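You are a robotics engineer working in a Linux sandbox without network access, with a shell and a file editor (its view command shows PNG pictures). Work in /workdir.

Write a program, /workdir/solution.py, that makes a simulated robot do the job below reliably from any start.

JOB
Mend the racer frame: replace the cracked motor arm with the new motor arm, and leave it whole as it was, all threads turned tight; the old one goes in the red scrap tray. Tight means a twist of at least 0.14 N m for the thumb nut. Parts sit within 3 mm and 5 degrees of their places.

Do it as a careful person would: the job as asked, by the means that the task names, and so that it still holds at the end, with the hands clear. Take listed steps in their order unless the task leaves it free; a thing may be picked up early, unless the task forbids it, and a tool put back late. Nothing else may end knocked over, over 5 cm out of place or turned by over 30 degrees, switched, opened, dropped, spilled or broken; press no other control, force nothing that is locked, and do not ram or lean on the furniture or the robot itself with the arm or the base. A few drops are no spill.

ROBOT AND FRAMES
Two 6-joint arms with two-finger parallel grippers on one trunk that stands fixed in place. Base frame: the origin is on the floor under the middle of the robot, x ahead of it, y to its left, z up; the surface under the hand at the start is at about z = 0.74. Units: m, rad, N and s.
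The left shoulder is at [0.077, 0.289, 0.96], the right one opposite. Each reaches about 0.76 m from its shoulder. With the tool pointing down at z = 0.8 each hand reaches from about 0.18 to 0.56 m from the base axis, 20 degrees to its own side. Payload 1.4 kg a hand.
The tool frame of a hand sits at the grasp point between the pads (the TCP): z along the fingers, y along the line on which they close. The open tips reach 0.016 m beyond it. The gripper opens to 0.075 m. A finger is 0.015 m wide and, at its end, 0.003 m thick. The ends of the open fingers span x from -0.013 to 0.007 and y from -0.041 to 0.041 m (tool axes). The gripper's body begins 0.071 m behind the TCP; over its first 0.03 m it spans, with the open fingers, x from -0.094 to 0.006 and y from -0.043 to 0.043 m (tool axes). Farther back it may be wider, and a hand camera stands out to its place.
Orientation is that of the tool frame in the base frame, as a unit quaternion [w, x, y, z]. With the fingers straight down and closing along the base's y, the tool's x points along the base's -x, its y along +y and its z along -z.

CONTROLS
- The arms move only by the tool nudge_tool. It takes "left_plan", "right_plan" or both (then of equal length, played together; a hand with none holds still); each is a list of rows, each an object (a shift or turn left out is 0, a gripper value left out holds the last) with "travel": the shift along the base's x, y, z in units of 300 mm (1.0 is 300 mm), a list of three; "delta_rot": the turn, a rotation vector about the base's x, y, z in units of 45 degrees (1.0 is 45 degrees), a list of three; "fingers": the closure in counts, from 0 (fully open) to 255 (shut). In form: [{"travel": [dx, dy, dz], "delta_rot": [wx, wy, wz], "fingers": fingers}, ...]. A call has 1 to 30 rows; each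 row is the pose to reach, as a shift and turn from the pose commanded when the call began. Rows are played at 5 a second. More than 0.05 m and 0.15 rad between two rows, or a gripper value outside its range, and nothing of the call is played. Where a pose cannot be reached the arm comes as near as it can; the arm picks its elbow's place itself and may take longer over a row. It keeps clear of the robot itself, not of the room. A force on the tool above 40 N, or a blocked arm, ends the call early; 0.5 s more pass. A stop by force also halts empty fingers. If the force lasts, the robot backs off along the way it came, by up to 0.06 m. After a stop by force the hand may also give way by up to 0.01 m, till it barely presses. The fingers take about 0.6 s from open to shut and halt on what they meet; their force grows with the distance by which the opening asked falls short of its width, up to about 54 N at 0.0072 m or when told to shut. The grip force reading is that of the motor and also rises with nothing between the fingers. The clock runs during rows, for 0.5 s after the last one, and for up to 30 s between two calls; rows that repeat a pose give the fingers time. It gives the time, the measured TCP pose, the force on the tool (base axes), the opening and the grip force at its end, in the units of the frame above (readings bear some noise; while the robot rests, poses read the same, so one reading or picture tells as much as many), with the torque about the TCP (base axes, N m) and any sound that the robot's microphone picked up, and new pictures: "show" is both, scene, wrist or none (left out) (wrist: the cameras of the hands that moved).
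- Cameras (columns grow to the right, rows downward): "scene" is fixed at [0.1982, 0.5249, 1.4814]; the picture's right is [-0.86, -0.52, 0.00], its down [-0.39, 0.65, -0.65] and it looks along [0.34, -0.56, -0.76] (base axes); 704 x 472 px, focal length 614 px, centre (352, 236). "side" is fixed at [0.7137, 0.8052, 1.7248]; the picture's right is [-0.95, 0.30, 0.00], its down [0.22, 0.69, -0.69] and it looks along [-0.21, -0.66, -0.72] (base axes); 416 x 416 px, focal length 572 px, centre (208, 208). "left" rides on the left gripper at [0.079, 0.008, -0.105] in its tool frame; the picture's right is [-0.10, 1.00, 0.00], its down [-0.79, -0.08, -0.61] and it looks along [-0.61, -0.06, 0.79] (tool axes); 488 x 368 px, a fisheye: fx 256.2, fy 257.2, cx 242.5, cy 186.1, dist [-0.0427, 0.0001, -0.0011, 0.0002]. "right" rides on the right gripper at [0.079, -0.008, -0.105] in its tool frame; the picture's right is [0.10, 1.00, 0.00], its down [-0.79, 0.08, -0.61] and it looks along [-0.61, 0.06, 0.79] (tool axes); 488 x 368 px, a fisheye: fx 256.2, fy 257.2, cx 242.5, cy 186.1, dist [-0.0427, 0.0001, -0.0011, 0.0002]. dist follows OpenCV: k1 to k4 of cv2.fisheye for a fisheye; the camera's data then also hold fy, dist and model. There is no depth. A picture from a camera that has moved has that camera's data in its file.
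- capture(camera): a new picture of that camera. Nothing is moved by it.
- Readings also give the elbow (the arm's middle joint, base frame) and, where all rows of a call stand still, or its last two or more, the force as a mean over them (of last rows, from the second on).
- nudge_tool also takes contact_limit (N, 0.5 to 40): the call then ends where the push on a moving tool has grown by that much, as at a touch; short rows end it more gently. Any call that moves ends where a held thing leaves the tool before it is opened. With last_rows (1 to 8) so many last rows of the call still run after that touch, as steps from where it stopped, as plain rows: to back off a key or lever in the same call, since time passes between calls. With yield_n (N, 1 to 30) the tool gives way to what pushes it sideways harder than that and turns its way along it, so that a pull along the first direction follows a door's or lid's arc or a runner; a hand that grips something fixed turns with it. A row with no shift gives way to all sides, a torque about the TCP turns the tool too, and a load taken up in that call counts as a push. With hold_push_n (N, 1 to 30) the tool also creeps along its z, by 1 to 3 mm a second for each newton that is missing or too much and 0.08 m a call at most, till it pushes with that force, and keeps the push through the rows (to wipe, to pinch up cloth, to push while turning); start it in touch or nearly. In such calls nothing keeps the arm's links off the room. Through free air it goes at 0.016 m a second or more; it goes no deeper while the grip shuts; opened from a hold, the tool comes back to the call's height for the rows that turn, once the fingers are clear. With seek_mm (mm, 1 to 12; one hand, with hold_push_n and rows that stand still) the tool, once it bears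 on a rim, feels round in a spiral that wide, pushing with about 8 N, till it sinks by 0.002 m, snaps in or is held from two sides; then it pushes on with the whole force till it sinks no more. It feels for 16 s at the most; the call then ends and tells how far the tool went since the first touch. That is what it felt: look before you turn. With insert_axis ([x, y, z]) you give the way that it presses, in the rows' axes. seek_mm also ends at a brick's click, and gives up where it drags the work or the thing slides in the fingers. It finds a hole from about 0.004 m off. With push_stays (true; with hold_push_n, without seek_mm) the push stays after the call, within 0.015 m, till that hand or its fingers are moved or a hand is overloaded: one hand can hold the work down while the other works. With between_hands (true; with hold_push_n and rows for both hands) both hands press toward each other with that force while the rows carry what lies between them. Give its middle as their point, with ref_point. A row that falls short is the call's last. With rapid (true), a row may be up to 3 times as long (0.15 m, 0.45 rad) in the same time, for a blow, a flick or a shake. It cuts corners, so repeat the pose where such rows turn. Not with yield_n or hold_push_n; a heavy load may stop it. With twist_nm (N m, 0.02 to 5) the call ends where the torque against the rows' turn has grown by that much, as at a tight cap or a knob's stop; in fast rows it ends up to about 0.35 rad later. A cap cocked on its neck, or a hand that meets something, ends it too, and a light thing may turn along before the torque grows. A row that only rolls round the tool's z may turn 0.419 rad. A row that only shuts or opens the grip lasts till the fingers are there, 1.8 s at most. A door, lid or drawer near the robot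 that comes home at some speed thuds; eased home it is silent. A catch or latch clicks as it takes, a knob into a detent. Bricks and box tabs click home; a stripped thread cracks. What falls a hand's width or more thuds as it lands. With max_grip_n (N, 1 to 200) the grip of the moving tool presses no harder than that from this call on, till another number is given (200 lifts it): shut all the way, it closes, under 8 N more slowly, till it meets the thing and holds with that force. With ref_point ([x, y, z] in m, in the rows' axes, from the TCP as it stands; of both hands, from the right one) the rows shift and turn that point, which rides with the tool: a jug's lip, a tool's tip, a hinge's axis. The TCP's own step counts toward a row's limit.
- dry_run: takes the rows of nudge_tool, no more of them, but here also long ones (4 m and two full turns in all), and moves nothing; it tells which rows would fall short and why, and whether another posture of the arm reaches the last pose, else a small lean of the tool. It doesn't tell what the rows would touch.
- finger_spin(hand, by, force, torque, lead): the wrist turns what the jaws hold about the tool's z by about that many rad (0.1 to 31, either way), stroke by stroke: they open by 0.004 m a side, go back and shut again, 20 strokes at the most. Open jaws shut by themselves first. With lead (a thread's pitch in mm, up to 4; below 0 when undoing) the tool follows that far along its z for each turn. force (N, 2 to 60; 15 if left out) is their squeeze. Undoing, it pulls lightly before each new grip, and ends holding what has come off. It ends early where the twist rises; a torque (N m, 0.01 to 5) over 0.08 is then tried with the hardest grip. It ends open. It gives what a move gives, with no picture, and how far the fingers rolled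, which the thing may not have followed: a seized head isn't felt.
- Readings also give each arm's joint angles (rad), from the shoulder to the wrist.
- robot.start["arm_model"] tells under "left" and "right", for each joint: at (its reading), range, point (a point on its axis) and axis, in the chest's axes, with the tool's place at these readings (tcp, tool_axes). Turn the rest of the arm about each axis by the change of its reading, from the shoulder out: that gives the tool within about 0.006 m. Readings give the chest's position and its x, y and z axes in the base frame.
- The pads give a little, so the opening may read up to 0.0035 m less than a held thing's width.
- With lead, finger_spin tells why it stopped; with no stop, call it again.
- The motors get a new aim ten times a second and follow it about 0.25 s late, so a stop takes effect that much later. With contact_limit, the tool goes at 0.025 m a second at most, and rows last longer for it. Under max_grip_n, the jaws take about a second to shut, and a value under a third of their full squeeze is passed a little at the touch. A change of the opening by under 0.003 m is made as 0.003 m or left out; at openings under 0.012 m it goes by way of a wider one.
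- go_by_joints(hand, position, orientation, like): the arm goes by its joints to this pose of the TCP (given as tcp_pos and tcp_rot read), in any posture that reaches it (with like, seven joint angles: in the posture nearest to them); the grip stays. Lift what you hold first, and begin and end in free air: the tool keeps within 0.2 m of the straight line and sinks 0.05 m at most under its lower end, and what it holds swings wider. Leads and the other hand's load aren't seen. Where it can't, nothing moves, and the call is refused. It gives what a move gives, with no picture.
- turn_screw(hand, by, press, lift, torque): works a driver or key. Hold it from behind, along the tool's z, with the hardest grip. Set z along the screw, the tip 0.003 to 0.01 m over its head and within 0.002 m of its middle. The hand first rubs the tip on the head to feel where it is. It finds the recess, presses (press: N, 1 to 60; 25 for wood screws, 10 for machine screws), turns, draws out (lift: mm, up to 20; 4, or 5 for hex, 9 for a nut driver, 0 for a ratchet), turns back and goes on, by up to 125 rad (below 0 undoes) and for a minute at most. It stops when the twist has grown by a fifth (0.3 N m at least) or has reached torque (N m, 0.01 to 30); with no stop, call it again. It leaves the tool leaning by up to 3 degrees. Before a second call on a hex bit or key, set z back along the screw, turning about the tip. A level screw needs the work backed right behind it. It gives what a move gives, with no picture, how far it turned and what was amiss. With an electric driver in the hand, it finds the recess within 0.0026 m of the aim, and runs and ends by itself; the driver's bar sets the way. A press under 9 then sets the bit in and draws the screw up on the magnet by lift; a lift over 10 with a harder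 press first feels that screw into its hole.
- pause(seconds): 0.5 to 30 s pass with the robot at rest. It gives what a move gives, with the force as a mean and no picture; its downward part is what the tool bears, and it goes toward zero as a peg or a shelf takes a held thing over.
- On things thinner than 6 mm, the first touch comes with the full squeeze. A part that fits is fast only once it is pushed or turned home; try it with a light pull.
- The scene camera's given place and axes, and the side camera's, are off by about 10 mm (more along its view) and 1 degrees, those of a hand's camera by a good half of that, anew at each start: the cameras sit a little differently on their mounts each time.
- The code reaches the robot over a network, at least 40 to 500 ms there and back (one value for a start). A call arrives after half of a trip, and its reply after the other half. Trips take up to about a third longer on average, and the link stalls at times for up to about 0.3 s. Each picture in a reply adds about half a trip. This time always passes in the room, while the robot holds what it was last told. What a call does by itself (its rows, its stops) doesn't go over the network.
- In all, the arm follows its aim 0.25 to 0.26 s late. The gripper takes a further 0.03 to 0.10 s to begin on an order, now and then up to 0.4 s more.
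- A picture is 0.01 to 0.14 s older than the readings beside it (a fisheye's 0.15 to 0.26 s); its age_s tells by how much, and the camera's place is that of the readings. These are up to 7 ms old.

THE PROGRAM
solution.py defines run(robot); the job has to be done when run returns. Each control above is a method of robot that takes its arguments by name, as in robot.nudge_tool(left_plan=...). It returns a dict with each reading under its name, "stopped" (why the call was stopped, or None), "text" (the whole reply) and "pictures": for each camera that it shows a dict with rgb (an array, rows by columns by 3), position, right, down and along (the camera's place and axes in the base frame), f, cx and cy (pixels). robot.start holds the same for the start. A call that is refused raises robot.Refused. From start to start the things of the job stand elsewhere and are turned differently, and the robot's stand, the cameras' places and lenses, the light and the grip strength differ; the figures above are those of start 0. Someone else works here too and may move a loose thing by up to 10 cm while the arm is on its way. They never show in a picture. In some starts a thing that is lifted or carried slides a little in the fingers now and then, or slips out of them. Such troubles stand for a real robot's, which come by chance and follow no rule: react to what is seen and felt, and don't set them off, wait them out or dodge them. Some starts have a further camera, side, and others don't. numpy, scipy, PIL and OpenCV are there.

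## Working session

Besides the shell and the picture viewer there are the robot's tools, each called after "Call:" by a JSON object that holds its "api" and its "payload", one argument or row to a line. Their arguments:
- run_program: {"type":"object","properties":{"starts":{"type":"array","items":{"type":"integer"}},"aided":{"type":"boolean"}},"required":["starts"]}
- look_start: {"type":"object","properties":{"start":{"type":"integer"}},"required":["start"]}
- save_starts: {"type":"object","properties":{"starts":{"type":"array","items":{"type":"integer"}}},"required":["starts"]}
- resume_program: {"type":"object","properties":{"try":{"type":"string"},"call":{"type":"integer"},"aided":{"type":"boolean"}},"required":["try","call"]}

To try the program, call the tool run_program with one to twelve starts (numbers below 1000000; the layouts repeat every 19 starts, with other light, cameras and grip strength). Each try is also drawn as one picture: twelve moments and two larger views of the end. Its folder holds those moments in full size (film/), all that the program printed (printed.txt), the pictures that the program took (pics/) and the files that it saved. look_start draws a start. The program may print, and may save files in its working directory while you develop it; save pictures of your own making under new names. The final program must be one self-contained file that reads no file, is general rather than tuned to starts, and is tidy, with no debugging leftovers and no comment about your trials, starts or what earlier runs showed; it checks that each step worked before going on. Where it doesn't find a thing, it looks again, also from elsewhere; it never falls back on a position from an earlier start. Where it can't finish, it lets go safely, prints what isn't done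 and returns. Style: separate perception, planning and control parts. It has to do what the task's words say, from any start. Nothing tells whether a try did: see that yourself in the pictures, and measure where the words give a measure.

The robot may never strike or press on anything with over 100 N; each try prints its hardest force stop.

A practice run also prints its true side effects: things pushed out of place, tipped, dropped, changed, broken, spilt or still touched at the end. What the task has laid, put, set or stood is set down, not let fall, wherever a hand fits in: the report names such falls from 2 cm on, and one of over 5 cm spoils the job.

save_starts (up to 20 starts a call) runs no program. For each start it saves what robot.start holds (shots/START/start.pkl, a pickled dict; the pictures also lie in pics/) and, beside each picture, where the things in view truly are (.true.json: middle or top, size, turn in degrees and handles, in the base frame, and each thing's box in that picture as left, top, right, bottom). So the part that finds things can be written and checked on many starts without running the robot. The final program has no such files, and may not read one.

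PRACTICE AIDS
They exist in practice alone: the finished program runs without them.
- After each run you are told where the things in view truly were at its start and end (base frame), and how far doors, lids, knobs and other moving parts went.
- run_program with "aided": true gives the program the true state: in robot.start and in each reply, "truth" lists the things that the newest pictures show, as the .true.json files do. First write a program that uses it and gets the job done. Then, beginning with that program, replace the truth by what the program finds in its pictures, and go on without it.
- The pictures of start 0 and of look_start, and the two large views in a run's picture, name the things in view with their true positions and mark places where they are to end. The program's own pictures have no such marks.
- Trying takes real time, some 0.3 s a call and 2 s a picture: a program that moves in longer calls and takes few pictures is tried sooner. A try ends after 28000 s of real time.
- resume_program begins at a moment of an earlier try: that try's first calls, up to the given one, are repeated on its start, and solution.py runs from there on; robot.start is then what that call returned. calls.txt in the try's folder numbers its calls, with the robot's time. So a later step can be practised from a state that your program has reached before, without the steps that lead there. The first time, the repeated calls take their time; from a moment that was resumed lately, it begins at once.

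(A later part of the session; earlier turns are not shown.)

```bash
cd /workdir/dev; cat skills.py
```

```text
GRIP_FORCE = 40
HOME = 2.8 * MM
REST_PLACES = {"left": (0.26, 0.37), "right": (0.26, -0.37)}
REST_HEIGHT = TABLE_HEIGHT + 0.16
LOOKOUTS = [np.array([x, y, TABLE_HEIGHT]) for x in (0.5, 0.3) for y in (0.15, 0.33, -0.03, 0.51, -0.21)]
CLOSE_VIEW, WIDE_VIEW = 0.2, 0.28


class Handler:
    """Finds parts, picks them up, and sets them down or fits them, under the eye of the hand's camera."""

    def __init__(self, robot):
        self.robot, self.bench = robot, Bench(robot.start)
        self.planner = Planner(self.bench)
        self.hands = {side: Hand(robot, self.bench, side) for side in self.bench.arms}
        self.empty_grabs = []

    def refresh(self):
        """Take new pictures with the fixed cameras."""
        for name in self.bench.fixed_cameras:
            self.bench.views[name] = View(self.robot.capture(camera=name)["pictures"][name])

    def rest(self, hand):
        if not hand.resting:
            hand.travel(pose((*REST_PLACES[hand.side], REST_HEIGHT)) @ grip_pose(LEANS[0]))
            hand.resting = True

    def engage(self, side):
        """The hand of this side, with the other one out of its way."""
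        for hand in self.hands.values():
            if hand.side != side:
                self.rest(hand)
        return self.hands[side]

    def holder(self):
        return next((hand for hand in self.hands.values() if hand.hold), None)

    def look_at(self, spot, distance, target=None, swing=0, lean=0):
        """Point a hand's camera at a spot. Gives the hand, and whether the target shows where it is expected."""
        hand = self.holder() or self.engage("left" if spot[1] > -0.03 else "right")
        tool = self.planner.viewpoint(hand.arm, spot, distance, swing, lean)
        if tool is None:
            hand.wait()
        else:
            hand.travel(tool, None if hand.hold else FULL_OPENING)
        return hand, self.bench.observe(hand.side, target)

    def map_room(self, part):
        """Tell the planner where the table is bare, or bears nothing but this part."""
        self.refresh()
        self.bench.follow_box()
        self.planner.room = self.bench.room(self.bench.views, part)

    def hunt(self, part, spot, distance, reach):
        """Look at a spot from three sides. Gives the likeliest poses of a part around it, each with its fit."""
        glimpses = [self.bench.glimpse(self.look_at(spot, distance, None, swing, lean)[0].side, part)
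                    for swing, lean in ((-55, 15), (55, 15), (0, -10))]
        return self.bench.hunt(part, glimpses, spot, reach)

    def finds(self, part, lookouts):
        """Poses that a part may have, with their fit: each seen from a lookout, and again from close by."""
        visited = []
        for lookout in lookouts:
            for rough, frame in self.hunt(part, lookout, WIDE_VIEW, 0.11):
                spot = part.core_at(frame)
                if rough < 0.4 * part.kind.fall.sure or any(np.linalg.norm(spot - other) < 0.015 for other in visited):
                    continue
                visited.append(spot)
                for score, close in self.hunt(part, spot, CLOSE_VIEW, 0.025)[:1]:
                    doubts = sum(np.linalg.norm(spot - grab) < 0.015 for grab in self.empty_grabs)
                    doubts += np.linalg.norm(part.core_at(close) - spot) > 6 * MM
                    doubts += np.linalg.norm(spot - lookouts[0]) > 0.17
                    yield score * 0.7 ** doubts, close

    def seek_fallen(self, part, lookouts):
        """Search for a part that may lie anywhere, and in any way. Gives whether it was found."""
        best, frame = 0.5 * part.kind.fall.sure, None
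        for score, found in self.finds(part, lookouts):
            if score > best:
                best, frame = score, found
            if best > part.kind.fall.sure:
                break
        if frame is not None:
            hand, _ = self.look_at(carry(frame, metres(part.kind.grip.spot)), CLOSE_VIEW, lean=10)
            self.bench.adopt(hand.side, part, frame)
        return part.placed

    def seek_tray(self, tray, lookouts):
        """Search for the tray with all cameras, and make sure of it from above. Gives whether it was found."""
        for lookout in lookouts:
            hand, _ = self.look_at(lookout, WIDE_VIEW)
            self.refresh()
            if self.bench.find_roughly(tray, [hand.side, *self.bench.fixed_cameras], 0.25) > 0.25:
                if self.look_at(tray.spot(), WIDE_VIEW, tray, lean=10)[1]:
                    return True
                tray.lose()
        return False

    def seek(self, part):
        """Find a part: where it was last, and then from one lookout after another."""
        last = part.spot()
        if part.parent is self.bench.body and not part.askew and self.look_at(last, CLOSE_VIEW, part, lean=10)[1]:
            return
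        last[2] = TABLE_HEIGHT + 0.01
        lookouts = sorted([last, *LOOKOUTS], key=lambda spot: np.linalg.norm(spot - last))
        part.lose()
        if not (self.seek_tray if part is self.bench.tray else self.seek_fallen)(part, lookouts):
            raise Setback(f"the {part.kind.name} is nowhere to be seen")

    def check(self, hand, target):
        """Measure a thing in the hand's newest picture or a second one; if it has moved, find it and start over."""
        if self.bench.observe(hand.side, target):
            return
        hand.wait()
        if self.bench.observe(hand.side, target):
            return
        if target is self.bench.body:
            self.bench.register(hand.side)
            raise Setback("the racer was not where it was expected")
        self.seek(target)
        raise Setback(f"the {target.kind.name} was not where it was expected")

    def align(self, hand, target, goal, gaps, sideways, vertical, tries=12):
        """Correct the tool toward goal() until gaps() are within tolerance, or it bears on something."""
        for _ in range(tries):
            across, up = gaps()
            if up > -vertical and (hand.pressing or (across < sideways and up < vertical)):
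                return
            hand.steer(goal())
            self.check(hand, target)

    def close_in(self, hand, part, grip, tool):
        """Bring the open fingers down around a part, to the tool pose that tool() gives."""
        def gaps(height):
            return offsets(hand.arm.world, raised(tool(), height), [(x, 0, 0.016) for x in (-0.02, 0.02)])

        clear = (grip.height + 10) * MM
        hand.travel(tool(), grip.opening)
        self.check(hand, part)
        hand.glide(raised(tool(), clear))
        self.check(hand, part)
        self.align(hand, part, lambda: raised(tool(), clear), partial(gaps, clear), 2.5 * MM, 6 * MM)
        hand.glide(tool(), 0.005)
        self.check(hand, part)
        self.align(hand, part, tool, partial(gaps, 0), (1.5 if part.parent else 3.5) * MM, 1.3 * MM)
        across, up = gaps(0)
        if across > (3.5 if part.parent else 6) * MM or abs(up) > (4 if hand.pressing else 2.5) * MM:
            self.planner.failed_tools.append(tool())
            raise Setback(f"the fingers did not get around the {part.kind.name}")

    def take_hold(self, hand, hold):
        """Note that the shut fingers hold a part: centred between them and square to their pads."""
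        part, forced = hold.part, [1, 3, 5]
        if abs(hand.arm.opening - hold.grip.width * MM) > (5 if hold.rolling else 3) * MM:
            self.empty_grabs.append(part.core_at(part.world))
            raise Setback(f"the fingers did not shut on the {part.kind.name}")
        part.attach(hand.arm)
        part.loosen(spread((0.7, 20, 0.5), (10, 1, 20)), hold.frame)
        slip = twist_between(np.eye(4), grip_pose(hold.lean) @ part.state @ hold.frame, np.zeros(3))
        slope = self.bench.belief.rows(part, adjoint(inverse(hold.frame)))
        self.bench.belief.impose(slope[forced], -slip[forced], (0.3 * MM, 0.7 * DEG, 0.5 * DEG))
        hand.hold = hold

    def draw_out(self, hand, rise):
        """Raise the held part off the racer in small steps. If the racer comes along, set it back and give False."""
        bench = self.bench
        start, bottom = inverse(bench.body.world) @ hand.arm.world, bench.height_on_racer(hand.hold.part)
        for _ in range(16):
            risen = hand.arm.world[2, 3] - (bench.body.world @ start)[2, 3]
            hand.steer(raised(bench.body.world @ start, max(risen, 0) + 4 * MM))
            bench.body.loosen(flat_spread(0.4, 0.4))
            height, lift = bench.parting(hand.side)
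            if lift > 2 * MM:
                break
            if lift < 1 * MM:
                bench.observe(hand.side)
            if height > bottom + rise:
                return True
        hand.glide(raised(bench.body.world @ start, -1 * MM), 0.002)
        bench.body.loosen(flat_spread(0.7, 0.7))
        return False

    def pick(self, hold):
        """Take a part and lift it clear. Gives the hand."""
        hand, part = self.engage(hold.arm.side), hold.part
        self.close_in(hand, part, hold.grip, lambda: part.world @ hold.tool)
        seat = part.state if part.parent is self.bench.body else None
        hand.shut(GRIP_FORCE)
        self.take_hold(hand, hold)
        self.bench.observe(hand.side)
        if seat is not None and not self.draw_out(hand, (part.kind.depth + 1) * MM):
            self.let_go(hand, seat, self.bench.body)
            raise Setback(f"the {part.kind.name} clings to the racer")
        hand.glide(raised(hand.arm.world, 15 * MM), 0.005)
        self.bench.observe(hand.side)
        return hand

    def move_aside(self, part, acceptable=lambda frame: True):
        """Set a part down on a bare spot of the table, rolled toward upright if it has toppled."""
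        self.map_room(part)
        hold = self.planner.any_hold(part)
        if not hold:
            raise Setback(f"the {part.kind.name} cannot be reached")
        hold.passing = True
        self.park(self.pick(hold), acceptable)

    def stand_up(self, part):
        """See to it that a part's place is known, and that it stands level."""
        for _ in range(6):
            if not part.placed or part.askew:
                self.seek(part)
            if not part.askew:
                return
            self.move_aside(part)
        raise Setback(f"the {part.kind.name} does not stand up")

    def fetch(self, part, goals=(), leans=LEANS, sides=("left", "right")):
        """Get a part into a hand so that it can be put at one of the goals, if need be by way of a better place."""
        if self.holder() and self.holder().hold.passing:
            self.park(self.holder())
        if self.holder():
            return self.holder()
        arms = [self.bench.arms[side] for side in sides]
        for _ in range(3):
            self.stand_up(part)
            self.map_room(part)
            hold = self.planner.hold(part, arms, part.world, goals, leans)
            if hold:
                return self.pick(hold)
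            self.move_aside(part, lambda frame: self.planner.hold(part, arms, frame, goals, leans))
        raise Setback(f"the {part.kind.name} cannot be taken the right way")

    def let_go(self, hand, frame, parent=None):
        """Open the fingers and rise. The part is then expected at a pose in its parent, unless it may roll away."""
        part, grip, rolling = hand.hold.part, hand.hold.grip, hand.hold.rolling
        hand.open(grip.opening)
        part.put(frame, flat_spread(3, 3) if parent is None else flat_spread(0.7, 0.7), parent)
        if rolling:
            part.lose()
        hand.glide(raised(hand.arm.world, (grip.height + 16) * MM), 0.006)

    def set_down(self, hand, place, target=None):
        """Set the held part down on a level surface, at the pose that place() gives."""
        part = hand.hold.part
        hand.travel(hand.bringing(place()))
        self.check(hand, target)
        for height in (12 * MM, -7 * MM, -15 * MM):
            hand.glide(hand.bringing(raised(place(), height)), 0.01 if height > 0 else 0.004)
            self.check(hand, target)
            if height < 0 and offsets(part.world, raised(place(), height), part.holes())[1] > 3.5 * MM:
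                break
        if hand.hold.rolling:
            return self.let_go(hand, part.world)
        surface, foot = place()[2, 3], part.along(hand.hold.grip.spot[:1])
        if offsets(part.world, place(), foot)[1] > 9 * MM:
            raise Setback(f"the {part.kind.name} does not come down")
        part.bear_on(self.bench.table, surface - TABLE_HEIGHT, foot[0], 1 * MM)
        self.let_go(hand, levelled(part.world, surface))

    def park(self, hand, acceptable=lambda frame: True):
        """Set the held part down on a bare spot of the table."""
        part = hand.hold.part
        self.map_room(part)
        frame = self.planner.parking(hand.hold, acceptable)
        if frame is None:
            raise Setback(f"there is no room to set the {part.kind.name} down")
        self.set_down(hand, lambda: frame)
        if part.placed:
            self.check(hand, part)

    def put_aside(self, part):
        """See to it that a part stands on the bare table."""
        if self.holder():
            self.park(self.holder())
        self.stand_up(part)
        if part.world[2, 3] > TABLE_HEIGHT + 2 * MM:
            self.move_aside(part)

    def offer(self, hand, seat):
        """Line the held part up over a seat on the racer and lower it as far as it goes. Gives the gaps left."""
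        part, body = hand.hold.part, self.bench.body
        poised = (part.kind.depth + 3) * MM

        def tool(height):
            return hand.bringing(raised(body.world @ seat, height))

        def gaps(height):
            return offsets(part.world, raised(body.world @ seat, height), part.holes())

        if gaps(0)[0] > 10 * MM:
            hand.travel(tool(0))
            self.check(hand, body)
        for height, step in ((poised + 8 * MM, 0.008), (poised, 0.003)):
            hand.glide(tool(height), step)
            self.check(hand, body)
        self.align(hand, body, partial(tool, poised), partial(gaps, poised), 0.65 * MM, 2.2 * MM)
        stalls, lowest = 0, gaps(0)[1]
        while stalls < (1 if lowest < HOME else 4) and lowest > -0.5 * MM:
            hand.steer(tool(lowest - 3 * MM))
            self.check(hand, body)
            up = gaps(0)[1]
            stalls, lowest = 0 if up < lowest - 0.6 * MM else stalls + 1, min(up, lowest)
        return gaps(0)
```

```bash
cd /workdir/dev; cat all.py sv.py; ls /workdir/runs/031_start172 | head -30; tail -40 /workdir/runs/031_start172/printed.txt
```

```text
for _f in ('geo','kin','cam','solids','shapes','belief','fit','find','lying','arm','bench','plan','hand','skills','job','dv'): exec(compile(open(f'/workdir/dev/{_f}.py').read(),_f+'.py','exec'))
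from mont import mont
def shot(n):
    st=pickle.load(open(f'/workdir/shots/{n}/start.pkl','rb'))
    th=[t for f in glob.glob(f'/workdir/shots/{n}/pics/*.true.json') for t in json.load(open(f))['things']]
    b=[t for t in th if t['name']=='racer body'][0]; a=[t for t in th if t['name']=='motor arm' and t['centre'][2]<0.77][0]; tr=[t for t in th if t['name']=='scrap tray'][0]
    return st,b,a,tr
class Fake:
    Refused=Exception
    def __init__(s,start): s.start=start
_reps={}
def state(run,n,after=True):
    d=glob.glob(f'/workdir/runs/{run}*')[0]
    if d not in _reps:
        f=d+'/start.pkl'
        if not os.path.exists(f): f=pickle.load(open(sorted(glob.glob(d+'/step*.pkl'))[0],'rb'))['start']
        _reps[d]=Repair(Fake(pickle.load(open(f,'rb'))))
    rep=_reps[d]; b,a,name,t,reaches,P,truth=pickle.load(open(d+'/snaps/%04d.pkl'%n,'rb'))
    unsnap(rep,a if after else b); P['rgb']=cv2.imdecode(P['rgb'],1); B=rep.bench; B.views[name]=View(P)
    return rep,B,name,(None if t is None else B.belief.nodes[t]),reaches,truth
exec(open('/workdir/dev/all.py').read())
ims=[]
for n in sys.argv[2:]:
    rep,B,name,*_=state(sys.argv[1],abs(int(n)),int(n)>0); im=draw(B,name,2 if len(sys.argv)<5 else 1); cv2.putText(im,n,(5,20),0,0.7,(255,255,255),2); ims.append(im)
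c=2 if len(ims) in (2,4) else 3
while len(ims)%c and len(ims)>1: ims.append(ims[0]*0)
cv2.imwrite('/workdir/v/s.png',np.vstack([np.hstack(ims[i:i+c]) for i in range(0,len(ims),c)]))
calls.txt
dbg.txt
film
film.png
pics
printed.txt
raw.pkl
snaps
solution.py
start.pkl
step0049.pkl
step0100.pkl
step0123.pkl
step0146.pkl
step0165.pkl
step0196.pkl
step0227.pkl
step0239.pkl
[165] step 5: the motor arm slipped out of the fingers
[239] step 7: the thumb nut slipped out of the fingers
[252] step 7: the thumb nut cannot be reached
[256] step 7: the thumb nut cannot be reached
[260] step 7: the thumb nut cannot be reached
[264] step 7: the thumb nut cannot be reached
[268] step 7: the thumb nut cannot be reached
[272] step 7: the thumb nut cannot be reached
NOT DONE screwing a thumb nut on
```

```bash
cd /workdir/dev; export OMP_NUM_THREADS=1 OPENBLAS_NUM_THREADS=1; ls ../runs/031_start172/snaps | tail -22 | tr '\n' ' '; python3 sv.py 031_start172 240 248 2>&1 | tail -3; cat shapes.py
```

```text
0217.pkl 0218.pkl 0219.pkl 0220.pkl 0221.pkl 0222.pkl 0223.pkl 0224.pkl 0225.pkl 0227.pkl 0230.pkl 0231.pkl 0232.pkl 0233.pkl 0234.pkl 0242.pkl 0243.pkl 0244.pkl 0245.pkl 0246.pkl 0247.pkl 0248.pkl                   ~~~~~^^^^^^^^^^^^^^^^^^^^^^^^^^^^^^^^^^
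  File "<string>", line 18, in state
FileNotFoundError: [Errno 2] No such file or directory: '/workdir/runs/031_start172/snaps/0240.pkl'
# The racer, in millimetres from its middle: four arms on two pins each, under a plate that two thumb nuts hold down.
MOTOR_AT, PINS_AT, STUDS_AT = 112, (18, 42), (-52, 52)
SEAT_YAWS = [(45 + 90 * k) * DEG for k in range(4)]
ARM_SEATS = [flat_pose(0, 0, 23 * MM, yaw) for yaw in SEAT_YAWS]
PLATE_SEAT = flat_pose(0, 0, 29 * MM)
NUT_SEATS = [flat_pose(x * MM, 0, 33 * MM) for x in STUDS_AT]
THREAD_PITCH, THREAD_TURNS = 1 * MM, 6
THREAD_LENGTH = THREAD_TURNS * THREAD_PITCH
TRAY_FLOOR, TRAY_INSIDE = 4 * MM, metres((88, 58))
JIG_FLOOR, JIG_OUTSIDE = 6 * MM, metres((101, 101))

# Models of the things, each in its own frame. Pieces of "unknown" material only hide what lies behind them.
TABLE_SHAPE = [Block((-1500, 1500), (-1500, 1500), (-20, 0), "table")]
BACKDROP_SHAPE = [Solid(lattice((-0.9, 0.9), (-0.9, 0.9), (0.3, 0.31)).reshape(-1, 3), "metal")]
JIG_SHAPE = [Block((-101.2, 101.2), (-101.2, 101.2), (3.9, 4), "metal"),  # its sides mirror the table, and don't show
             Block((-36, 36), (-27, 27), (4, 20.5), "unknown"),
             *(Drum(x, y, 4, (4, 7), "unknown") for x, y in ((0, 85), (0, -85), (85, 0))),
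             *(Drum(*polar(MOTOR_AT, yaw), 14.5, (4, 23), "unknown") for yaw in SEAT_YAWS)]
BODY_SHAPE = [Block((-65, 65), (-22, 22), (20.5, 23), "dark"),
              *(Block((0, 49), (-9, 9), (20.5, 23), "dark", yaw) for yaw in SEAT_YAWS),
              *(Drum(*polar(radius, yaw), 1.45, (29, 29.1), "metal") for yaw in SEAT_YAWS for radius in PINS_AT),
              *(Drum(x, 0, 5.9, (23, 28.9), "red") for x in STUDS_AT),
              *(Drum(x, 0, 2.4, (28.9, 39.2), "metal") for x in STUDS_AT)]
ARM_SHAPE = [Block((12, MOTOR_AT), (-8, 8), (0, 6), "dark", holes=[(x, 0, 2.9) for x in PINS_AT]),
             Drum(MOTOR_AT, 0, 15, (0, 6), "dark"), Drum(MOTOR_AT, 0, 13, (6, 9.3), "dark"),
             Drum(MOTOR_AT, 0, 14, (9.3, 20.3), "purple"), Drum(MOTOR_AT, 0, 12.5, (20.3, 23.5), "unknown"),
             Drum(MOTOR_AT, 0, 3, (23, 35), "unknown")]
CRACKED_SHAPE = [*ARM_SHAPE, Block((47, 69), (-9, 9), (-1, 7), "unknown"),
                 Block((69, 89.6), (-8.5, 8.5), (-0.5, 6.5), "red")]
PLATE_SHAPE = [Block((-65.2, 65.2), (-22, 22), (0, 3.3), "green", holes=[(x, 0, 3.55) for x in STUDS_AT]),
               Block((-16, 16), (-15, 15), (3.3, 20), "green")]
NUT_SHAPE = [Drum(0, 0, 8, (0, 6.5), "unknown"), Drum(0, 0, 10.9, (6.5, 15.6), "shiny"),
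             Drum(0, 0, 10.3, (15.6, 16.2), "shiny"), Drum(0, 0, 2.9, (16.1, 16.25), "black")]
# The nut as it shows from any side, with its hub and both ends of its hole.
LOOSE_NUT_SHAPE = [Drum(0, 0, 6.4, (0, 6.5), "shiny"), Drum(0, 0, 10.6, (6.5, 16), "shiny"),
                   Drum(0, 0, 2.9, (16, 16.1), "black"), Drum(0, 0, 2.9, (-0.1, 0), "black")]
LEAFLET_SHAPE = [Solid(metres([(x, y, z) for x, z in ((-3, 0), (128, 270), (200, 0)) for y in (-230, 230)]), "unknown")]
BOX_SHAPE = [Block((-54, 54), (-31.5, 31.5), (0, 32), "unknown")]
TRAY_SHAPE = [Block((-94, 94), (-64.5, 64.5), (0, 3.5), "red"),
              *(Block(xs, (-64.5, 64.5), (0, 28), "red") for xs in ((-94, -88), (88, 94))),
              *(Block((-94, 94), ys, (0, 28), "red") for ys in ((-64.5, -58), (58, 64.5)))]

# Cuts through a finger in the tool's frame, in millimetres: z, near x, far x, thickness.
FINGER_CUTS = [(16, 5.5, -5.3, 2.6), (5, 6, -15.5, 4.1), (-12, 6, -27.6, 7.1), (-46, 6, -64, 21.4)]


def finger_rings(opening, side, grow):
    """The four corners of each cut through one finger, grown by some millimetres."""
    return [metres([(x, side * (opening / MM / 2 + y), z + grow) for x, y in
                    ((near + grow, -grow), (near + grow, thick + grow), (far - grow, 2.3), (far - grow, -grow))])
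            for z, near, far, thick in FINGER_CUTS]


def finger_shapes(opening, exact=False):
    """Both fingers in the tool's frame: exact, or grown a little as a cover for what they hide."""
    solids = [Block((-96, 14), (-80, 80), (-80, -44), "unknown")]
    for side in (-1, 1):
        rings = finger_rings(opening, side, 0.0 if exact else 0.8)
        for low, high in zip(rings, rings[1:]):
            lines = [(low[1], high[1]), (low[3], high[3])]
            if low is rings[0]:
                lines += [(low[0], low[1]), (low[0], low[3])]
            solids.append(Solid(np.vstack([low, high]), "dark" if exact else "unknown", lines if exact else ()))
    return solids


def pairs(points):
    """Points with their mirror images across both level axes."""
    return sorted({(i * x, j * y, z) for x, y, z in points for i in (-1, 1) for j in (-1, 1)})


@dataclass
class Grip:
    """Where the fingertips take a part, its width there and its height over them, in millimetres."""

    spot: tuple = (0, 0, 0)
    width: float = 0
    height: float = 0
    gap: float = 9  # on each side between it and the open fingers

    @property
    def opening(self):
        return (self.width + 2 * self.gap) * MM


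@dataclass
class Fall:
    """How a part may lie after a fall, in millimetres and degrees."""

    shape: list
    look: str  # how its core stands out in a picture
    core: tuple
    rolls: tuple
    pitches: tuple
    yaw_step: float
    sure: float  # the fit to its pictures that leaves no doubt
    girth: float = 0  # its width at the core, by which it can be rolled upright
    telltales: dict = field(default_factory=dict)  # for some looks, a spot of it that has them


@dataclass(eq=False)
class Kind:
    """A kind of thing, in millimetres."""

    name: str
    shape: list
    marks: dict = None  # spots by which it is recognised from above, by the look they must have
    symmetry: int = 1  # how often it looks the same in a full turn; 0 if it is round
    spine: tuple = (0,)  # places along its x axis that cover its footprint
    holes: tuple = (0,)  # places along its x axis that have to line up when it is fitted
    depth: float = 0  # how far it sinks over its pins or studs
    grip: Grip = field(default_factory=Grip)
    fall: Fall = None


def arm_kind(name, shape, middle_look, marks=None):
    """A kind of motor arm; the two differ in how the middle of the bar looks."""
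    fall = Fall([*shape, Drum(MOTOR_AT, 0, 2.5, (23.5, 35), "shiny")], "purple", core=(MOTOR_AT, 0, 15),
                rolls=(0, -90, 90, -140, 140, 180), pitches=(0, -16, 16), yaw_step=8, sure=0.5, girth=28,
                telltales={middle_look: (79, 0, 3)})
    return Kind(name, shape, marks, spine=(15, 50, 85, 115), holes=PINS_AT, depth=6,
                grip=Grip((65, 0, 0), width=16, height=6), fall=fall)


RACER_MARKS = {"green": pairs([(0, 0, 49), (30, 0, 33), (30, 14, 33), (45, 17, 33), (60, 17, 33)]),
               "purple": pairs([(79, 79, 39)]),
               "grey": pairs([(35, 35, 29), (0, 50, 6), (25, 80, 6), (85, 30, 6)]),
               "table": pairs([(0, 122, 0), (30, 122, 0), (122, 0, 0), (122, 30, 0)])}
LEAFLET_MARKS = {look: [(x, y, 0) for y in range(-200, 201, 25)] for look, x in (("table", -6), ("not table", 6))}
ARM = arm_kind("motor arm", ARM_SHAPE, "not red",
               {"purple": [(MOTOR_AT, 0, 16)], "grey": [(x, 0, 5) for x in (26, 32, 52, 60, 68, 76)],
                "table": [(x, y, 0) for x in (15, 35, 55) for y in (-18, 18)] + [(0, 0, 0)]})
CRACKED = arm_kind("cracked motor arm", CRACKED_SHAPE, "red")
PLATE = Kind("clamp plate", PLATE_SHAPE, symmetry=2, spine=(-55, -20, 20, 55), holes=STUDS_AT, depth=10.5,
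             grip=Grip((0, 0, 7), width=30, height=13),
             fall=Fall(PLATE_SHAPE, "green", core=(0, 0, 5), rolls=(0, -20, 20), pitches=(0, -15, 15), yaw_step=10,
                       sure=0.5))
NUT = Kind("thumb nut", NUT_SHAPE, symmetry=0, grip=Grip((0, 0, 4), width=21, height=12),
           fall=Fall(LOOSE_NUT_SHAPE, "edgy", core=(0, 0, 9), rolls=(0, 54, 90, 180), pitches=(0,), yaw_step=20,
                     sure=0.3, girth=21, telltales={"not green": (0, 0, 9), "not red": (0, 0, 9)}))
TRAY = Kind("scrap tray", TRAY_SHAPE,
            {"red": pairs([(0, 0, 4), (40, 20, 4), (90, 0, 28), (90, 40, 28), (0, 60, 28), (70, 60, 28)]),
             "not red": pairs([(106, 0, 14), (106, 45, 14), (0, 77, 14), (70, 77, 14)])}, symmetry=2)
BOX = Kind("receiver box", BOX_SHAPE,
           {"teal": pairs([(0, 23, 30), (22, 23, 30), (45, 23, 30), (46, 0, 30)]),
            "not teal": pairs([(62, 15, 30), (30, 40, 30)])}, symmetry=2)
```

```bash
cd /workdir/dev; cat solids.py
```

```text
# Typical look of each material: log brightness, log blue over red, log green over the other two.
LOOKS = {"table": (4.85, 0.29, 0.0), "metal": (5.0, 0.0, 0.0), "dark": (3.9, 0.0, 0.0), "black": (3.2, 0.0, 0.0),
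         "green": (4.5, -0.55, 0.8), "purple": (4.15, 0.65, -0.7), "red": (4.65, -1.2, -0.6), "shiny": (4.6, 0.0, 0.0)}
MATERIALS = list(LOOKS) + ["unknown"]
SHINY, UNKNOWN = MATERIALS.index("shiny"), MATERIALS.index("unknown")
LOOK_TABLE = np.array(list(LOOKS.values()))
LOOK_SPREAD = np.array([0.45, 0.12, 0.12])
EDGE_STEP = 2 * MM


def look_of(rgb):
    """Brightness and two hue measures, on log scales so that shade and colour cast become offsets."""
    red, green, blue = np.moveaxis(np.log(rgb + 8.0), -1, 0)
    return np.stack([np.log(rgb.mean(-1) + 8.0), blue - red, green - (red + blue) / 2], -1)


def circle(x, y, z, radius, count=None):
    """Points and tangents around a level circle."""
    count = count or max(12, round(2 * math.pi * radius / EDGE_STEP * 1.5))
    angles = np.arange(count) * 2 * math.pi / count
    spokes = np.column_stack([np.cos(angles), np.sin(angles), np.zeros(count)])
    return (x, y, z) + spokes * radius, np.cross((0, 0, 1), spokes)


class Solid:
    """A convex piece of a model, perhaps with upright holes, and sample points along its sharp edges."""

    def __init__(self, corners, material, lines=(), holes=()):
        self.corners = corners = np.asarray(corners, float)
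        self.planes = np.unique(ConvexHull(corners).equations.round(9), axis=0)
        self.middle = (corners.min(0) + corners.max(0)) / 2
        self.radius = np.linalg.norm(corners - self.middle, axis=1).max()
        self.material, self.holes = MATERIALS.index(material), metres(holes).reshape(-1, 3)
        edges = [(np.empty((0, 3)), np.empty((0, 3)))]
        for start, end in lines:
            count = max(1, round(np.linalg.norm(end - start) / EDGE_STEP))
            edges.append((start + ((np.arange(count) + 0.5) / count)[:, None] * (end - start),
                          np.tile(unit(end - start), (count, 1))))
        faces = corners[:, 2].min(), corners[:, 2].max()
        edges += [circle(x, y, z, radius) for x, y, radius in self.holes for z in faces]
        self.points, self.tangents = map(np.vstack, zip(*edges))

    def edges(self, eye):
        """Points and tangents along the edges that may show to an eye."""
        return self.points, self.tangents

    def hits(self, eye, rays):
        """Which rays from the eye meet the solid, and how far they run before they do."""
        offset = self.middle - eye
        along = rays @ offset
        near = np.flatnonzero((offset @ offset - along ** 2 < self.radius ** 2) & (along > -self.radius))
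        if not len(near):
            return near, near
        rays = rays[near]
        slope = rays @ self.planes[:, :3].T + 1e-12
        crossing = -(self.planes[:, :3] @ eye + self.planes[:, 3]) / slope
        enter = np.where(slope < 0, crossing, -np.inf).max(1)
        leave = np.where(slope > 0, crossing, np.inf).min(1)
        for x, y, radius in self.holes:
            spot = eye[:2] + enter[:, None] * rays[:, :2] - (x, y)
            room = np.maximum(radius ** 2 - (spot ** 2).sum(1), 0)
            speed, drift = (rays[:, :2] ** 2).sum(1) + 1e-12, (spot * rays[:, :2]).sum(1)
            enter = enter + (room > 0) * (np.sqrt(drift ** 2 + speed * room) - drift) / speed
        met = (enter < leave) & (enter > 0)
        return near[met], enter[met]


class Block(Solid):
    """An upright box, given by its spans in millimetres and a turn about z."""

    def __init__(self, xs, ys, zs, material, yaw=0.0, holes=()):
        ring = [(xs[0], ys[0]), (xs[1], ys[0]), (xs[1], ys[1]), (xs[0], ys[1])]
        low, high = (metres([(x, y, z) for x, y in ring]) @ turn((0, 0, yaw)).T for z in zs)
        lines = [(rim[i - 1], rim[i]) for rim in (low, high) for i in range(4)] + list(zip(low, high))
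        super().__init__(np.vstack([low, high]), material, () if material in ("unknown", "table") else lines, holes)


class Drum(Solid):
    """An upright cylinder, given in millimetres."""

    def __init__(self, x, y, radius, zs, material):
        self.axis, self.rim, self.zs = metres((x, y)), radius * MM, metres(zs)
        super().__init__(np.vstack([circle(*self.axis, z, self.rim * 1.006, 20)[0] for z in self.zs]), material)
        if self.material != UNKNOWN:
            self.points, self.tangents = map(np.vstack, zip(*[circle(*self.axis, z, self.rim) for z in self.zs]))

    def edges(self, eye):
        offset = eye[:2] - self.axis
        count = round((self.zs[1] - self.zs[0]) / EDGE_STEP * 1.5)
        if self.material == UNKNOWN or not count or np.linalg.norm(offset) < 1.5 * self.rim:
            return self.points, self.tangents
        half = math.acos(self.rim / np.linalg.norm(offset))
        heights = self.zs[0] + (np.arange(count) + 0.5) / count * (self.zs[1] - self.zs[0])
        sides = [(*(self.axis + polar(self.rim, angle)), z)
                 for angle in math.atan2(offset[1], offset[0]) + np.array([-half, half]) for z in heights]
        return np.vstack([self.points, sides]), np.vstack([self.tangents, np.tile((0, 0, 1), (2 * count, 1))])


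def first_hits(shapes, frames, rays):
    """Depth and material of what each camera ray meets first, for shapes at poses in the camera's frame."""
    depth, material = np.full(len(rays), np.inf), np.full(len(rays), UNKNOWN)
    for shape, frame in zip(shapes, frames):
        eye, local = inverse(frame)[:3, 3], rays @ frame[:3, :3]
        for solid in shape:
            which, reach = solid.hits(eye, local)
            nearer = reach < depth[which]
            depth[which[nearer]], material[which[nearer]] = reach[nearer], solid.material
    return depth, material


class Outline:
    """The edges that a picture should show of the first few shapes, each with the change of look expected across it."""

    def __init__(self, view, shapes, frames, count):
        edges = [(*solid.edges(inverse(frames[number])[:3, 3]), number, solid.material)
                 for number in range(count) for solid in shapes[number]]
        self.view = view
        self.points, tangents = (np.vstack([edge[k] for edge in edges]) for k in (0, 1))
        self.owner, own = (np.concatenate([np.full(len(edge[0]), edge[k]) for edge in edges]) for k in (2, 3))
        seen = self.seen(frames)
        pixels = view.project(seen)
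        keep = np.flatnonzero(view.shows(pixels, 7) & (seen[:, 2] > 0))
        ahead = seen[keep] + 1e-4 * np.einsum("eij,ej->ei", frames[self.owner[keep], :3, :3], tangents[keep])
        normals = unit(view.project(ahead) - pixels[keep])[:, ::-1] * (1, -1)
        probes = pixels[keep] + normals * np.array([0, -0.8, 0.8, -2.2, 2.2])[:, None, None]
        depth, material = (hit.reshape(5, -1) for hit in first_hits(shapes, frames, view.rays(probes.reshape(-1, 2))))
        plain = ((depth[0] > np.linalg.norm(seen[keep], axis=1) - 0.7 * MM) & (material[1] != material[2])
                 & (material[1] == material[3]) & (material[2] == material[4])
                 & (material[1:3] == own[keep]).any(0) & (material[1:3] != UNKNOWN).all(0))
        self.points, self.owner, self.normals = self.points[keep[plain]], self.owner[keep[plain]], normals[plain]
        sides = material[1:3, plain]
        self.either_way = (sides == SHINY).any(0)
        change = LOOK_TABLE[sides[1]] - LOOK_TABLE[sides[0]]
        weights = change / LOOK_SPREAD ** 2
        self.weights = weights / (weights * change).sum(1, keepdims=True)

    def thin_out(self, most):
        step = max(1, math.ceil(len(self.points) / most))
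        for name in ("points", "owner", "normals", "either_way", "weights"):
            setattr(self, name, getattr(self, name)[::step])

    def seen(self, frames):
        frames = frames[self.owner]
        return np.einsum("eij,ej->ei", frames[:, :3, :3], self.points) + frames[:, :3, 3]

    def _rise(self, change):
        """How much of the expected change of look is there, for changes of the shape (edges, trials, 3)."""
        return np.where(self.either_way[:, None], np.linalg.norm(change / LOOK_SPREAD, axis=-1),
                        np.einsum("etc,ec->et", change, self.weights))

    def support(self, pixels):
        """How well the picture shows each edge at trial pixels of the shape (edges, trials, 2), from 0 to 1."""
        step = 1.8 * self.normals[:, None]
        change = look_of(self.view.sample(pixels + step)) - look_of(self.view.sample(pixels - step))
        return np.clip(self._rise(change) / 0.6, 0, 1) * self.view.shows(pixels)

    def match(self, frames, reach):
        """The picture's edge near each model edge, within a reach in pixels, and how clear it is."""
        pixels, rows = self.view.project(self.seen(frames)), np.arange(len(self.points))[:, None]
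        steps = np.arange(-reach - 3.5, reach + 3.6, 0.5)
        line = pixels[:, None] + steps[:, None] * self.normals[:, None]
        aside = self.normals[:, None, ::-1] * (1, -1)
        colours = sum(self.view.sample(line + shift * aside) for shift in (-0.8, 0, 0.8)) / 3
        looks = look_of(colours)
        rise = self._rise(looks[:, 6:] - looks[:, :-6])[:, 4:-4]
        score = np.sqrt(np.clip(rise, 0, 1.5)) * np.exp(-0.5 * (steps[7:-7] / (1.3 * reach)) ** 2)
        best = score.argmax(1)[:, None]
        around = colours[rows, best + 7 + np.arange(-5, 6)]
        slope = np.einsum("etc,ec->et", np.diff(around, axis=1), unit(around[:, 8] - around[:, 2]))
        slope = np.maximum(slope - 0.35 * slope.max(1, keepdims=True), 0)
        offset = steps[best[:, 0] + 7] + slope @ np.arange(-2.25, 2.3, 0.5) / (slope.sum(1) + 1e-9)
        return pixels + offset[:, None] * self.normals, ramp(rise[rows, best][:, 0], 0.15, 0.5)

    def gaps(self, frames, found):
        """Distance in pixels from each found edge to the model's, and its slope for a twist of the edge's owner."""
        seen = self.seen(frames)
        pixels = self.view.project(seen + np.vstack([np.zeros(3), np.eye(3) * 1e-6])[:, None])
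        gaps = ((pixels - found) * self.normals).sum(-1)
        slope = np.einsum("ie,eij->ej", (gaps[1:] - gaps[0]) / 1e-6, frames[self.owner, :3, :3])
        return gaps[0], np.hstack([slope, np.cross(self.points, slope)])
```

```bash
cd /workdir/dev; export OMP_NUM_THREADS=1 OPENBLAS_NUM_THREADS=1; python3 sv.py 031_start172 246 248 2>&1 | tail -3; cat bench.py; cat dv.py
```

```text
class Bench:
    """What is known about the things on the table, and the ways to measure them in pictures."""

    def __init__(self, start):
        belief = self.belief = Belief()
        self.arms = {side: Arm(belief, start, side) for side in ("left", "right")}
        self.views = {name: View(picture) for name, picture in start["pictures"].items()}
        self.fixed_cameras = [name for name in self.views if name not in self.arms]
        self.cameras = {name: Body(belief, frame=self.views[name].reported, covariance=spread((9, 9, 17), 1.2))
                        for name in self.fixed_cameras}
        self.cameras.update({side: arm.camera for side, arm in self.arms.items()})
        self.tables = {name: table_look(view, view.reported) for name, view in self.views.items()}
        self.table = Body(belief, TABLE_SHAPE, flat_pose(0, 0, TABLE_HEIGHT))
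        self.jig, self.body = Body(belief, JIG_SHAPE), Body(belief, BODY_SHAPE)
        self.fitted = [Part(belief, ARM) for _ in ARM_SEATS]
        self.nuts = [Part(belief, NUT) for _ in NUT_SEATS]
        self.plate, self.spare, self.tray = Part(belief, PLATE), Part(belief, ARM), Part(belief, TRAY)
        for arm in self.arms.values():
            self.calibrate(arm)
        self.box, self.box_fit, self.leaflet = Part(belief, BOX), 0.6, Body(belief, LEAFLET_SHAPE)
        self.parts = [*self.fitted, *self.nuts, self.plate, self.spare, self.tray, self.box]

    def calibrate(self, arm):
        """Measure how a hand's camera sits on its mount, from the fingers' outline."""
        view, camera = self.views[arm.side], arm.camera
        arm.fingers.shape = finger_shapes(arm.opening, True)
        backdrop = Body(self.belief, BACKDROP_SHAPE, np.eye(4), camera)
        sighting = Sighting(view, camera, [arm.fingers], [backdrop])
        outline, frames = sighting.outline(), sighting.frames([arm.fingers])
        span = np.arange(-16, 16.1) * MM
        shifts = lattice(span, span, span[::2] * 2.25).reshape(-1, 3)
        support = outline.support(view.project(outline.seen(frames)[:, None] - shifts)).mean(0)
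        change = np.zeros(len(self.belief.doubt))
        change[camera.span][:3] = shifts[(support - 0.003 * ((shifts / MM / MOUNT_ERRORS) ** 2).sum(1)).argmax()]
        sighting.fit(change, (4, 3, 2.5, 1.5, 1.5))

    @property
    def things(self):
        return [thing for thing in (self.table, self.jig, self.body, self.leaflet, *self.parts) if thing.placed]

    @property
    def racer(self):
        return [self.body, self.jig, *(part for part in self.parts if part.parent is self.body)]

    def load_of(self, name):
        """The part in the hand that carries this camera, if there is one."""
        return next((part for part in self.parts if name in self.arms and part.parent is self.arms[name]), None)

    def covers(self, name):
        """The fingers that hide some of this camera's picture, if there are any."""
        if name not in self.arms:
            return []
        self.arms[name].fingers.shape = finger_shapes(self.arms[name].opening)
        return [self.arms[name].fingers]

    def overhead(self, name):
        load = [self.load_of(name)] if self.load_of(name) else []
        return Overhead(self.views[name], self.cameras[name].world, self.tables[name], self.covers(name) + load)

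    def sighting(self, name, group):
        return Sighting(self.views[name], self.cameras[name], group, self.things + self.covers(name))

    def find_racer(self, name):
        """Search a picture for the whole racer. Gives whether it was found."""
        _, frame = self.overhead(name).locate(RACER_MARKS, WORK_AREA, np.arange(-90, 90, 5) * DEG)
        self.jig.put(frame, flat_spread(40, 6))
        self.body.put(np.eye(4), flat_spread(0.5, 0.4), self.jig)
        for part, seat in zip(self.fitted, ARM_SEATS):
            part.put(seat, flat_spread(0.4, 0.5), self.body)
        self.plate.put(PLATE_SEAT, flat_spread(0.4, 0.3), self.body)
        for nut, seat in zip(self.nuts, NUT_SEATS):
            nut.put(seat, spread(0.2, 0), self.body)
        return self.register(name)

    def register(self, name):
        """Bring a picture in line with the racer, which may show well away from where it is expected."""
        centre, camera = self.jig.world, self.cameras[name]
        with_plate = self.plate.parent is self.body
        marks = {look: spots for look, spots in RACER_MARKS.items() if look != "green" or with_plate}
        area, yaws = centre[:2, 3] + [[-0.11], [0.11]], yaw_of(centre) + np.arange(-15, 16, 3) * DEG
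        _, frame = self.overhead(name).locate(marks, area, yaws)
        twist = twist_between(np.eye(4), inverse(centre) @ frame, np.zeros(3))
        change = self.belief.explain(self.jig.slope_against(camera), twist, spread(1, 1))
        return self.sighting(name, self.racer).confirm([change], WIDE, 60)

    def find_cracked(self):
        """The fitted arm that bears the red tape, or None if no picture shows it clearly."""
        scores = np.zeros(len(self.fitted))
        for name in self.views:
            overhead = self.overhead(name)
            for k, part in enumerate(self.fitted):
                tape = carry(part.world, metres((79, 0, 6))) + lattice((-CELL, 0, CELL), (-CELL, 0, CELL), 0)
                scores[k] = max(scores[k], overhead.looks("red", tape, 0).mean())
        if scores.max() < 0.5 or np.sort(scores)[-2] > 0.25:
            return None
        cracked = self.fitted[scores.argmax()]
        cracked.kind, cracked.shape = CRACKED, CRACKED.shape
        return cracked

    def see_racer(self, name, target=None):
        """Measure the racer and what sits on it. Gives whether it shows, with the target in its place."""
        for part in self.racer[2:]:
            if part.kind is not NUT:
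                part.jostle(0.1, 0.2)
        self.body.loosen(flat_spread(0.1, 0.1))
        sighting = self.sighting(name, self.racer)
        seen = sighting.confirm(least=60)
        return seen and not (target in self.racer[2:] and sighting.misses(target) and not target.askew)

    def see_load(self, name):
        """Measure how the part in a hand sits: as before, or slid along the pads if that fits clearly better."""
        load, before = self.load_of(name), self.belief.remember()
        pads = inverse(load.state) @ pose((0, 0, 8 * MM))
        steady, slid = self.sighting(name, [load]), self.sighting(name, [load])
        load.loosen(spread(0.05, 0.1), pads)
        steady.confirm()
        unmoved = self.belief.remember()
        self.belief.recall(before)
        load.loosen(spread((3, 0.5, 3), (1, 6, 1)), pads)
        if not (slid.confirm(least=steady.agreeing.sum() + 8) and slid.share > max(0.65, steady.share + 0.12)):
            self.belief.recall(unmoved)

    def observe(self, name, target=None):
        """Update the estimate from a camera's newest picture. Gives whether the target shows where it is expected."""
        if self.load_of(name):
            self.see_load(name)
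        racer_seen = self.see_racer(name, target)
        if target is None or target in self.racer:
            return target is None or racer_seen
        target.jostle(0.7, 1)
        return self.sighting(name, [target]).confirm() or target.askew

    def height_on_racer(self, part):
        return carry(inverse(self.body.world) @ part.world, part.holes().mean(0))[2]

    def parting(self, name):
        """While a hand lifts a part off the racer: its height on the racer, and the racer's lift off the jig."""
        memory, part = self.belief.remember(), self.load_of(name)
        under = carry(inverse(self.body.world) @ part.world, part.holes().mean(0))
        self.body.loosen(spread((0.7, 0.7, 2.5), (1.5, 1.5, 0.7)))
        for arm in self.fitted:
            if arm.parent is self.body:
                arm.loosen(spread(0.2, (1, 4, 0.3)), pose(arm.holes().mean(0)))
        seen = self.see_racer(name)
        height, lift = self.height_on_racer(part), carry(self.body.state, under)[2] - under[2] if seen else math.inf
        self.belief.recall(memory)
        return height, lift

    def search(self, name, part):
        """Search a picture for a part that stands on the table. Gives how well it fits, and a rough pose."""
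        taken = [other.spot()[:2] for other in self.fitted if other.placed and part is self.spare]

        def allowed(spots, yaw):
            spots = spots + carry(flat_pose(0, 0, 0, yaw), metres(part.kind.grip.spot))[:2]
            return np.all([np.linalg.norm(spots - spot, axis=-1) > 15 * MM for spot in taken], axis=0)

        yaws = yaw_of(part.world) + np.arange(-180, 180, 5 * part.kind.symmetry) / part.kind.symmetry * DEG
        return self.overhead(name).locate(part.kind.marks, WORK_AREA, yaws, allowed)

    def find_roughly(self, part, names, least):
        """Note where some pictures show a part on the table, if it fits this well. Gives how well it does."""
        score, frame = max((self.search(name, part) for name in names), key=lambda found: found[0])
        if score > least:
            part.put(frame, flat_spread(5, 5))
        return score

    def find_leaflet(self):
        """Note where the bare table ends behind the jig."""
        area, yaws = self.jig.world[:2, 3] + [(0.11, -0.15), (0.3, 0.15)], np.arange(-24, 25, 2) * DEG
        score, frame = max((self.overhead(name).locate(LEAFLET_MARKS, area, yaws) for name in self.fixed_cameras),
                           key=lambda found: found[0])
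        if score > 0.3:
            self.leaflet.put(frame, spread(0, 0))

    def follow_box(self):
        """Take the receiver box's place from the fixed cameras, unless they have had a clearly better view of it."""
        self.box_fit = max(self.box_fit, self.find_roughly(self.box, self.fixed_cameras, 0.93 * self.box_fit))

    def glimpse(self, name, sought):
        """A camera's newest picture made ready for a hunt, once the loose things in it have been measured anew."""
        for part in self.parts:
            if part.placed and not part.parent and part is not self.box:
                self.sighting(name, [part]).confirm()
        return Glimpse(self.views[name], self.cameras[name].world, self.tables[name], self.things, self.covers(name),
                       sought.kind)

    def hunt(self, part, glimpses, middle, reach):
        floors = [thing for thing in (self.table, self.jig, self.tray) if thing.placed]
        return Hunt(part.kind, glimpses, middle, floors, self.things).find(reach)

    def adopt(self, name, part, frame):
        """Take a found pose as a part's; or that pose set level on the floor under it, if a picture bears that out."""
        core, memory = metres(part.kind.fall.core), self.belief.remember()
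        if part.kind.symmetry == 2 and abs(wrap(yaw_of(frame) - yaw_of(part.world))) > 90 * DEG:
            frame = frame @ flat_pose(0, 0, 0, math.pi)
        x, y, z = carry(frame, core)
        part.put(flat_pose(x, y, TABLE_HEIGHT, yaw_of(frame)) @ pose((-core[0], 0, 0)), flat_spread(3, 3))
        in_tray = self.tray.placed and part.within(self.tray, TRAY_INSIDE)
        part.state = raised(part.state, TRAY_FLOOR * in_tray + JIG_FLOOR * part.within(self.jig, JIG_OUTSIDE))
        if tilt_of(frame) < 40 * DEG and abs(offsets(frame, part.state, [core])[1]) < 7 * MM:
            sighting = self.sighting(name, [part])
            if sighting.confirm() and (sighting.share > 0.75 or tilt_of(frame) < 5 * DEG):
                return
        self.belief.recall(memory)
        part.put(frame, spread(0, 0))
        part.loosen(spread(1.5, 4 if part.kind is NUT else (4, 2, 1)), pose(core))
        if not part.toppled and z > TABLE_HEIGHT + 0.025 and part.within(self.jig, 1.3 * JIG_OUTSIDE):
            part.attach(self.body)

    def tray_occupied(self, name):
        """Whether a picture shows something dark, about as large as a motor arm, on the tray's floor."""
        view, frame = self.views[name], inverse(self.cameras[name].world) @ self.tray.world
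        floor = metres(lattice(range(-75, 76, 3), range(-45, 46, 3), 8))
        red = view.sample(view.project(carry(frame, floor)))[..., 0].copy()
        return (red < 0.6 * cv2.morphologyEx(red, cv2.MORPH_CLOSE, disc(15))).mean() > 0.07

    def seated(self, part, seat, leeway):
        """Whether a part sits on the racer, in line with a seat and no more than the leeway above it."""
        across, up = offsets(part.state, seat, part.holes())
        return part.parent is self.body and across < 2.5 * MM and up < leeway

    def room(self, names, ignored):
        """For each cell of the work area, the distance to what isn't bare table."""
        xs, ys = (np.arange(low, high, CELL) for low, high in WORK_AREA.T)
        bare = np.max([self.overhead(name).layer("table", xs, ys, 0, 0) for name in names], axis=0)
        bare = np.pad(cv2.medianBlur(bare, 3)[1:-1, 1:-1] > 0.5, 1).astype(np.uint8)
        for thing in self.things:
            for solid in thing.shape if thing not in (self.table, self.leaflet, ignored) else ():
                cells = np.round((carry(thing.world, solid.corners)[:, :2] - WORK_AREA[0]) / CELL).astype(np.int32)
                cv2.fillConvexPoly(bare, cv2.convexHull(cells[:, [1, 0]]), 0)
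        return cv2.distanceTransform(bare, cv2.DIST_L2, 5) * CELL


import pickle,glob,json,time,sys,os
np.set_printoptions(linewidth=220,suppress=True,precision=1)
U=np.array([MM,MM,MM,DEG,DEG,DEG])
def draw(B,name,sc=2,view=None):
    view=view or B.views[name]; bodies=B.things+B.covers(name)
    back=inverse(B.cameras[name].world); fr=np.array([back@b.world for b in bodies]); ol=Outline(view,[b.shape for b in bodies],fr,len(bodies))
    im=cv2.resize((255*(view.rgb[:,:,::-1]/255)**0.8).astype(np.uint8),None,fx=sc,fy=sc,interpolation=cv2.INTER_CUBIC)
    if len(ol.points):
        f,cl=ol.match(fr,1.5); g=ol.gaps(fr,f)[0]
        for p,gg,c in zip(view.project(ol.seen(fr)),g,cl):
            x,y=np.round((p+.5)*sc-.5).astype(int); im[max(y,0):y+1+(sc>1),max(x,0):x+1+(sc>1)]=(0,255,255) if abs(gg)<1 and c>.3 else (0,0,255)
    return im
def names(B):
    n={B.jig:'jig',B.body:'body',B.plate:'plate',B.spare:'new',B.tray:'tray',B.table:'table'}
    n.update({p:'crk' if p.kind is CRACKED else 'a%d'%k for k,p in enumerate(B.fitted)}); n.update({p:'n%d'%k for k,p in enumerate(B.nuts)})
    return n
def sshow(B,S,ok):
    n=names(B); g=S.group
    s=('' if ok else '!')+('racer' if len(g)>1 else n.get(g[0],'?'))+' %d/%d'%(S.agreeing.sum(),S.expected.sum())
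    if len(g)>1: s+=' ('+' '.join('%s %d/%d'%(n[b],a,e) for b,a,e in zip(g,S.agreeing,S.expected) if e and n[b] in ('n0','n1','new','plate','crk'))+')'
    return s
def fp(fr): return np.r_[fr[:3,3]/MM-(0,0,740),yaw_of(fr)/DEG,tilt_of(fr)/DEG]
def snap(rep):
    B=rep.bench; nodes=B.belief.nodes; ix=lambda n: None if n is None else nodes.index(n); H=rep.handler.hands
    return dict(doubt=B.belief.doubt.copy(),nodes=[{k:(ix(v) if k=='parent' else v.name if k=='kind' else v) for k,v in n.__dict__.items() if k in ('state','parent','placed','kind','joints','pictured_joints','read','opening')} for n in nodes],
      hands={s:(h.aim_joints,h.resting,h.hold and (ix(h.hold.part),h.hold.frame,h.hold.lean,h.hold.rolling and dict(h.hold.grip.__dict__))) for s,h in H.items()},cracked=ix(rep.cracked),seat=rep.seat,turns=[d.turns for d in rep.drivers],sweeps=[d.sweep and (d.sweep.lean,d.sweep.low,d.sweep.high) for d in rep.drivers],squeezing={s:h.squeezing for s,h in H.items()},used=list(rep.handler.planner.used_places),failed=list(rep.handler.planner.failed_tools))
def unsnap(rep,S):
    B=rep.bench; nodes=B.belief.nodes; B.belief.doubt=np.pad(S['doubt'],(0,len(B.belief.doubt)-len(S['doubt']))); K={k.name:k for k in (ARM,CRACKED,NUT,PLATE,TRAY,BOX)}
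    for n,d in zip(nodes,S['nodes']):
        for k,v in d.items(): setattr(n,k,(None if v is None else nodes[v]) if k=='parent' else K[v] if k=='kind' else v)
        if 'kind' in d: n.shape=n.kind.shape
    for s,(aim,r,hold) in S['hands'].items():
        h=rep.handler.hands[s]; h.aim_joints,h.resting=aim,r; h.hold=hold and (Hold.upright(h.arm,nodes[hold[0]],*hold[1:]) if len(hold)==3 else Hold(h.arm,nodes[hold[0]],hold[1],hold[2],Grip(**hold[3]) if hold[3] else nodes[hold[0]].kind.grip))
    rep.cracked=None if S['cracked'] is None else nodes[S['cracked']]; rep.seat=S['seat']
    for d,t in zip(rep.drivers,S.get('turns',(0,0))): d.turns=t
    for d,t in zip(rep.drivers,S.get('sweeps',(None,None))): d.sweep=t and Sweep(*t)
    rep.handler.planner.used_places=list(S.get('used',[])); rep.handler.planner.failed_tools=list(S.get('failed',[]))
    for s,q in S.get('squeezing',{}).items(): rep.handler.hands[s].squeezing=q
```

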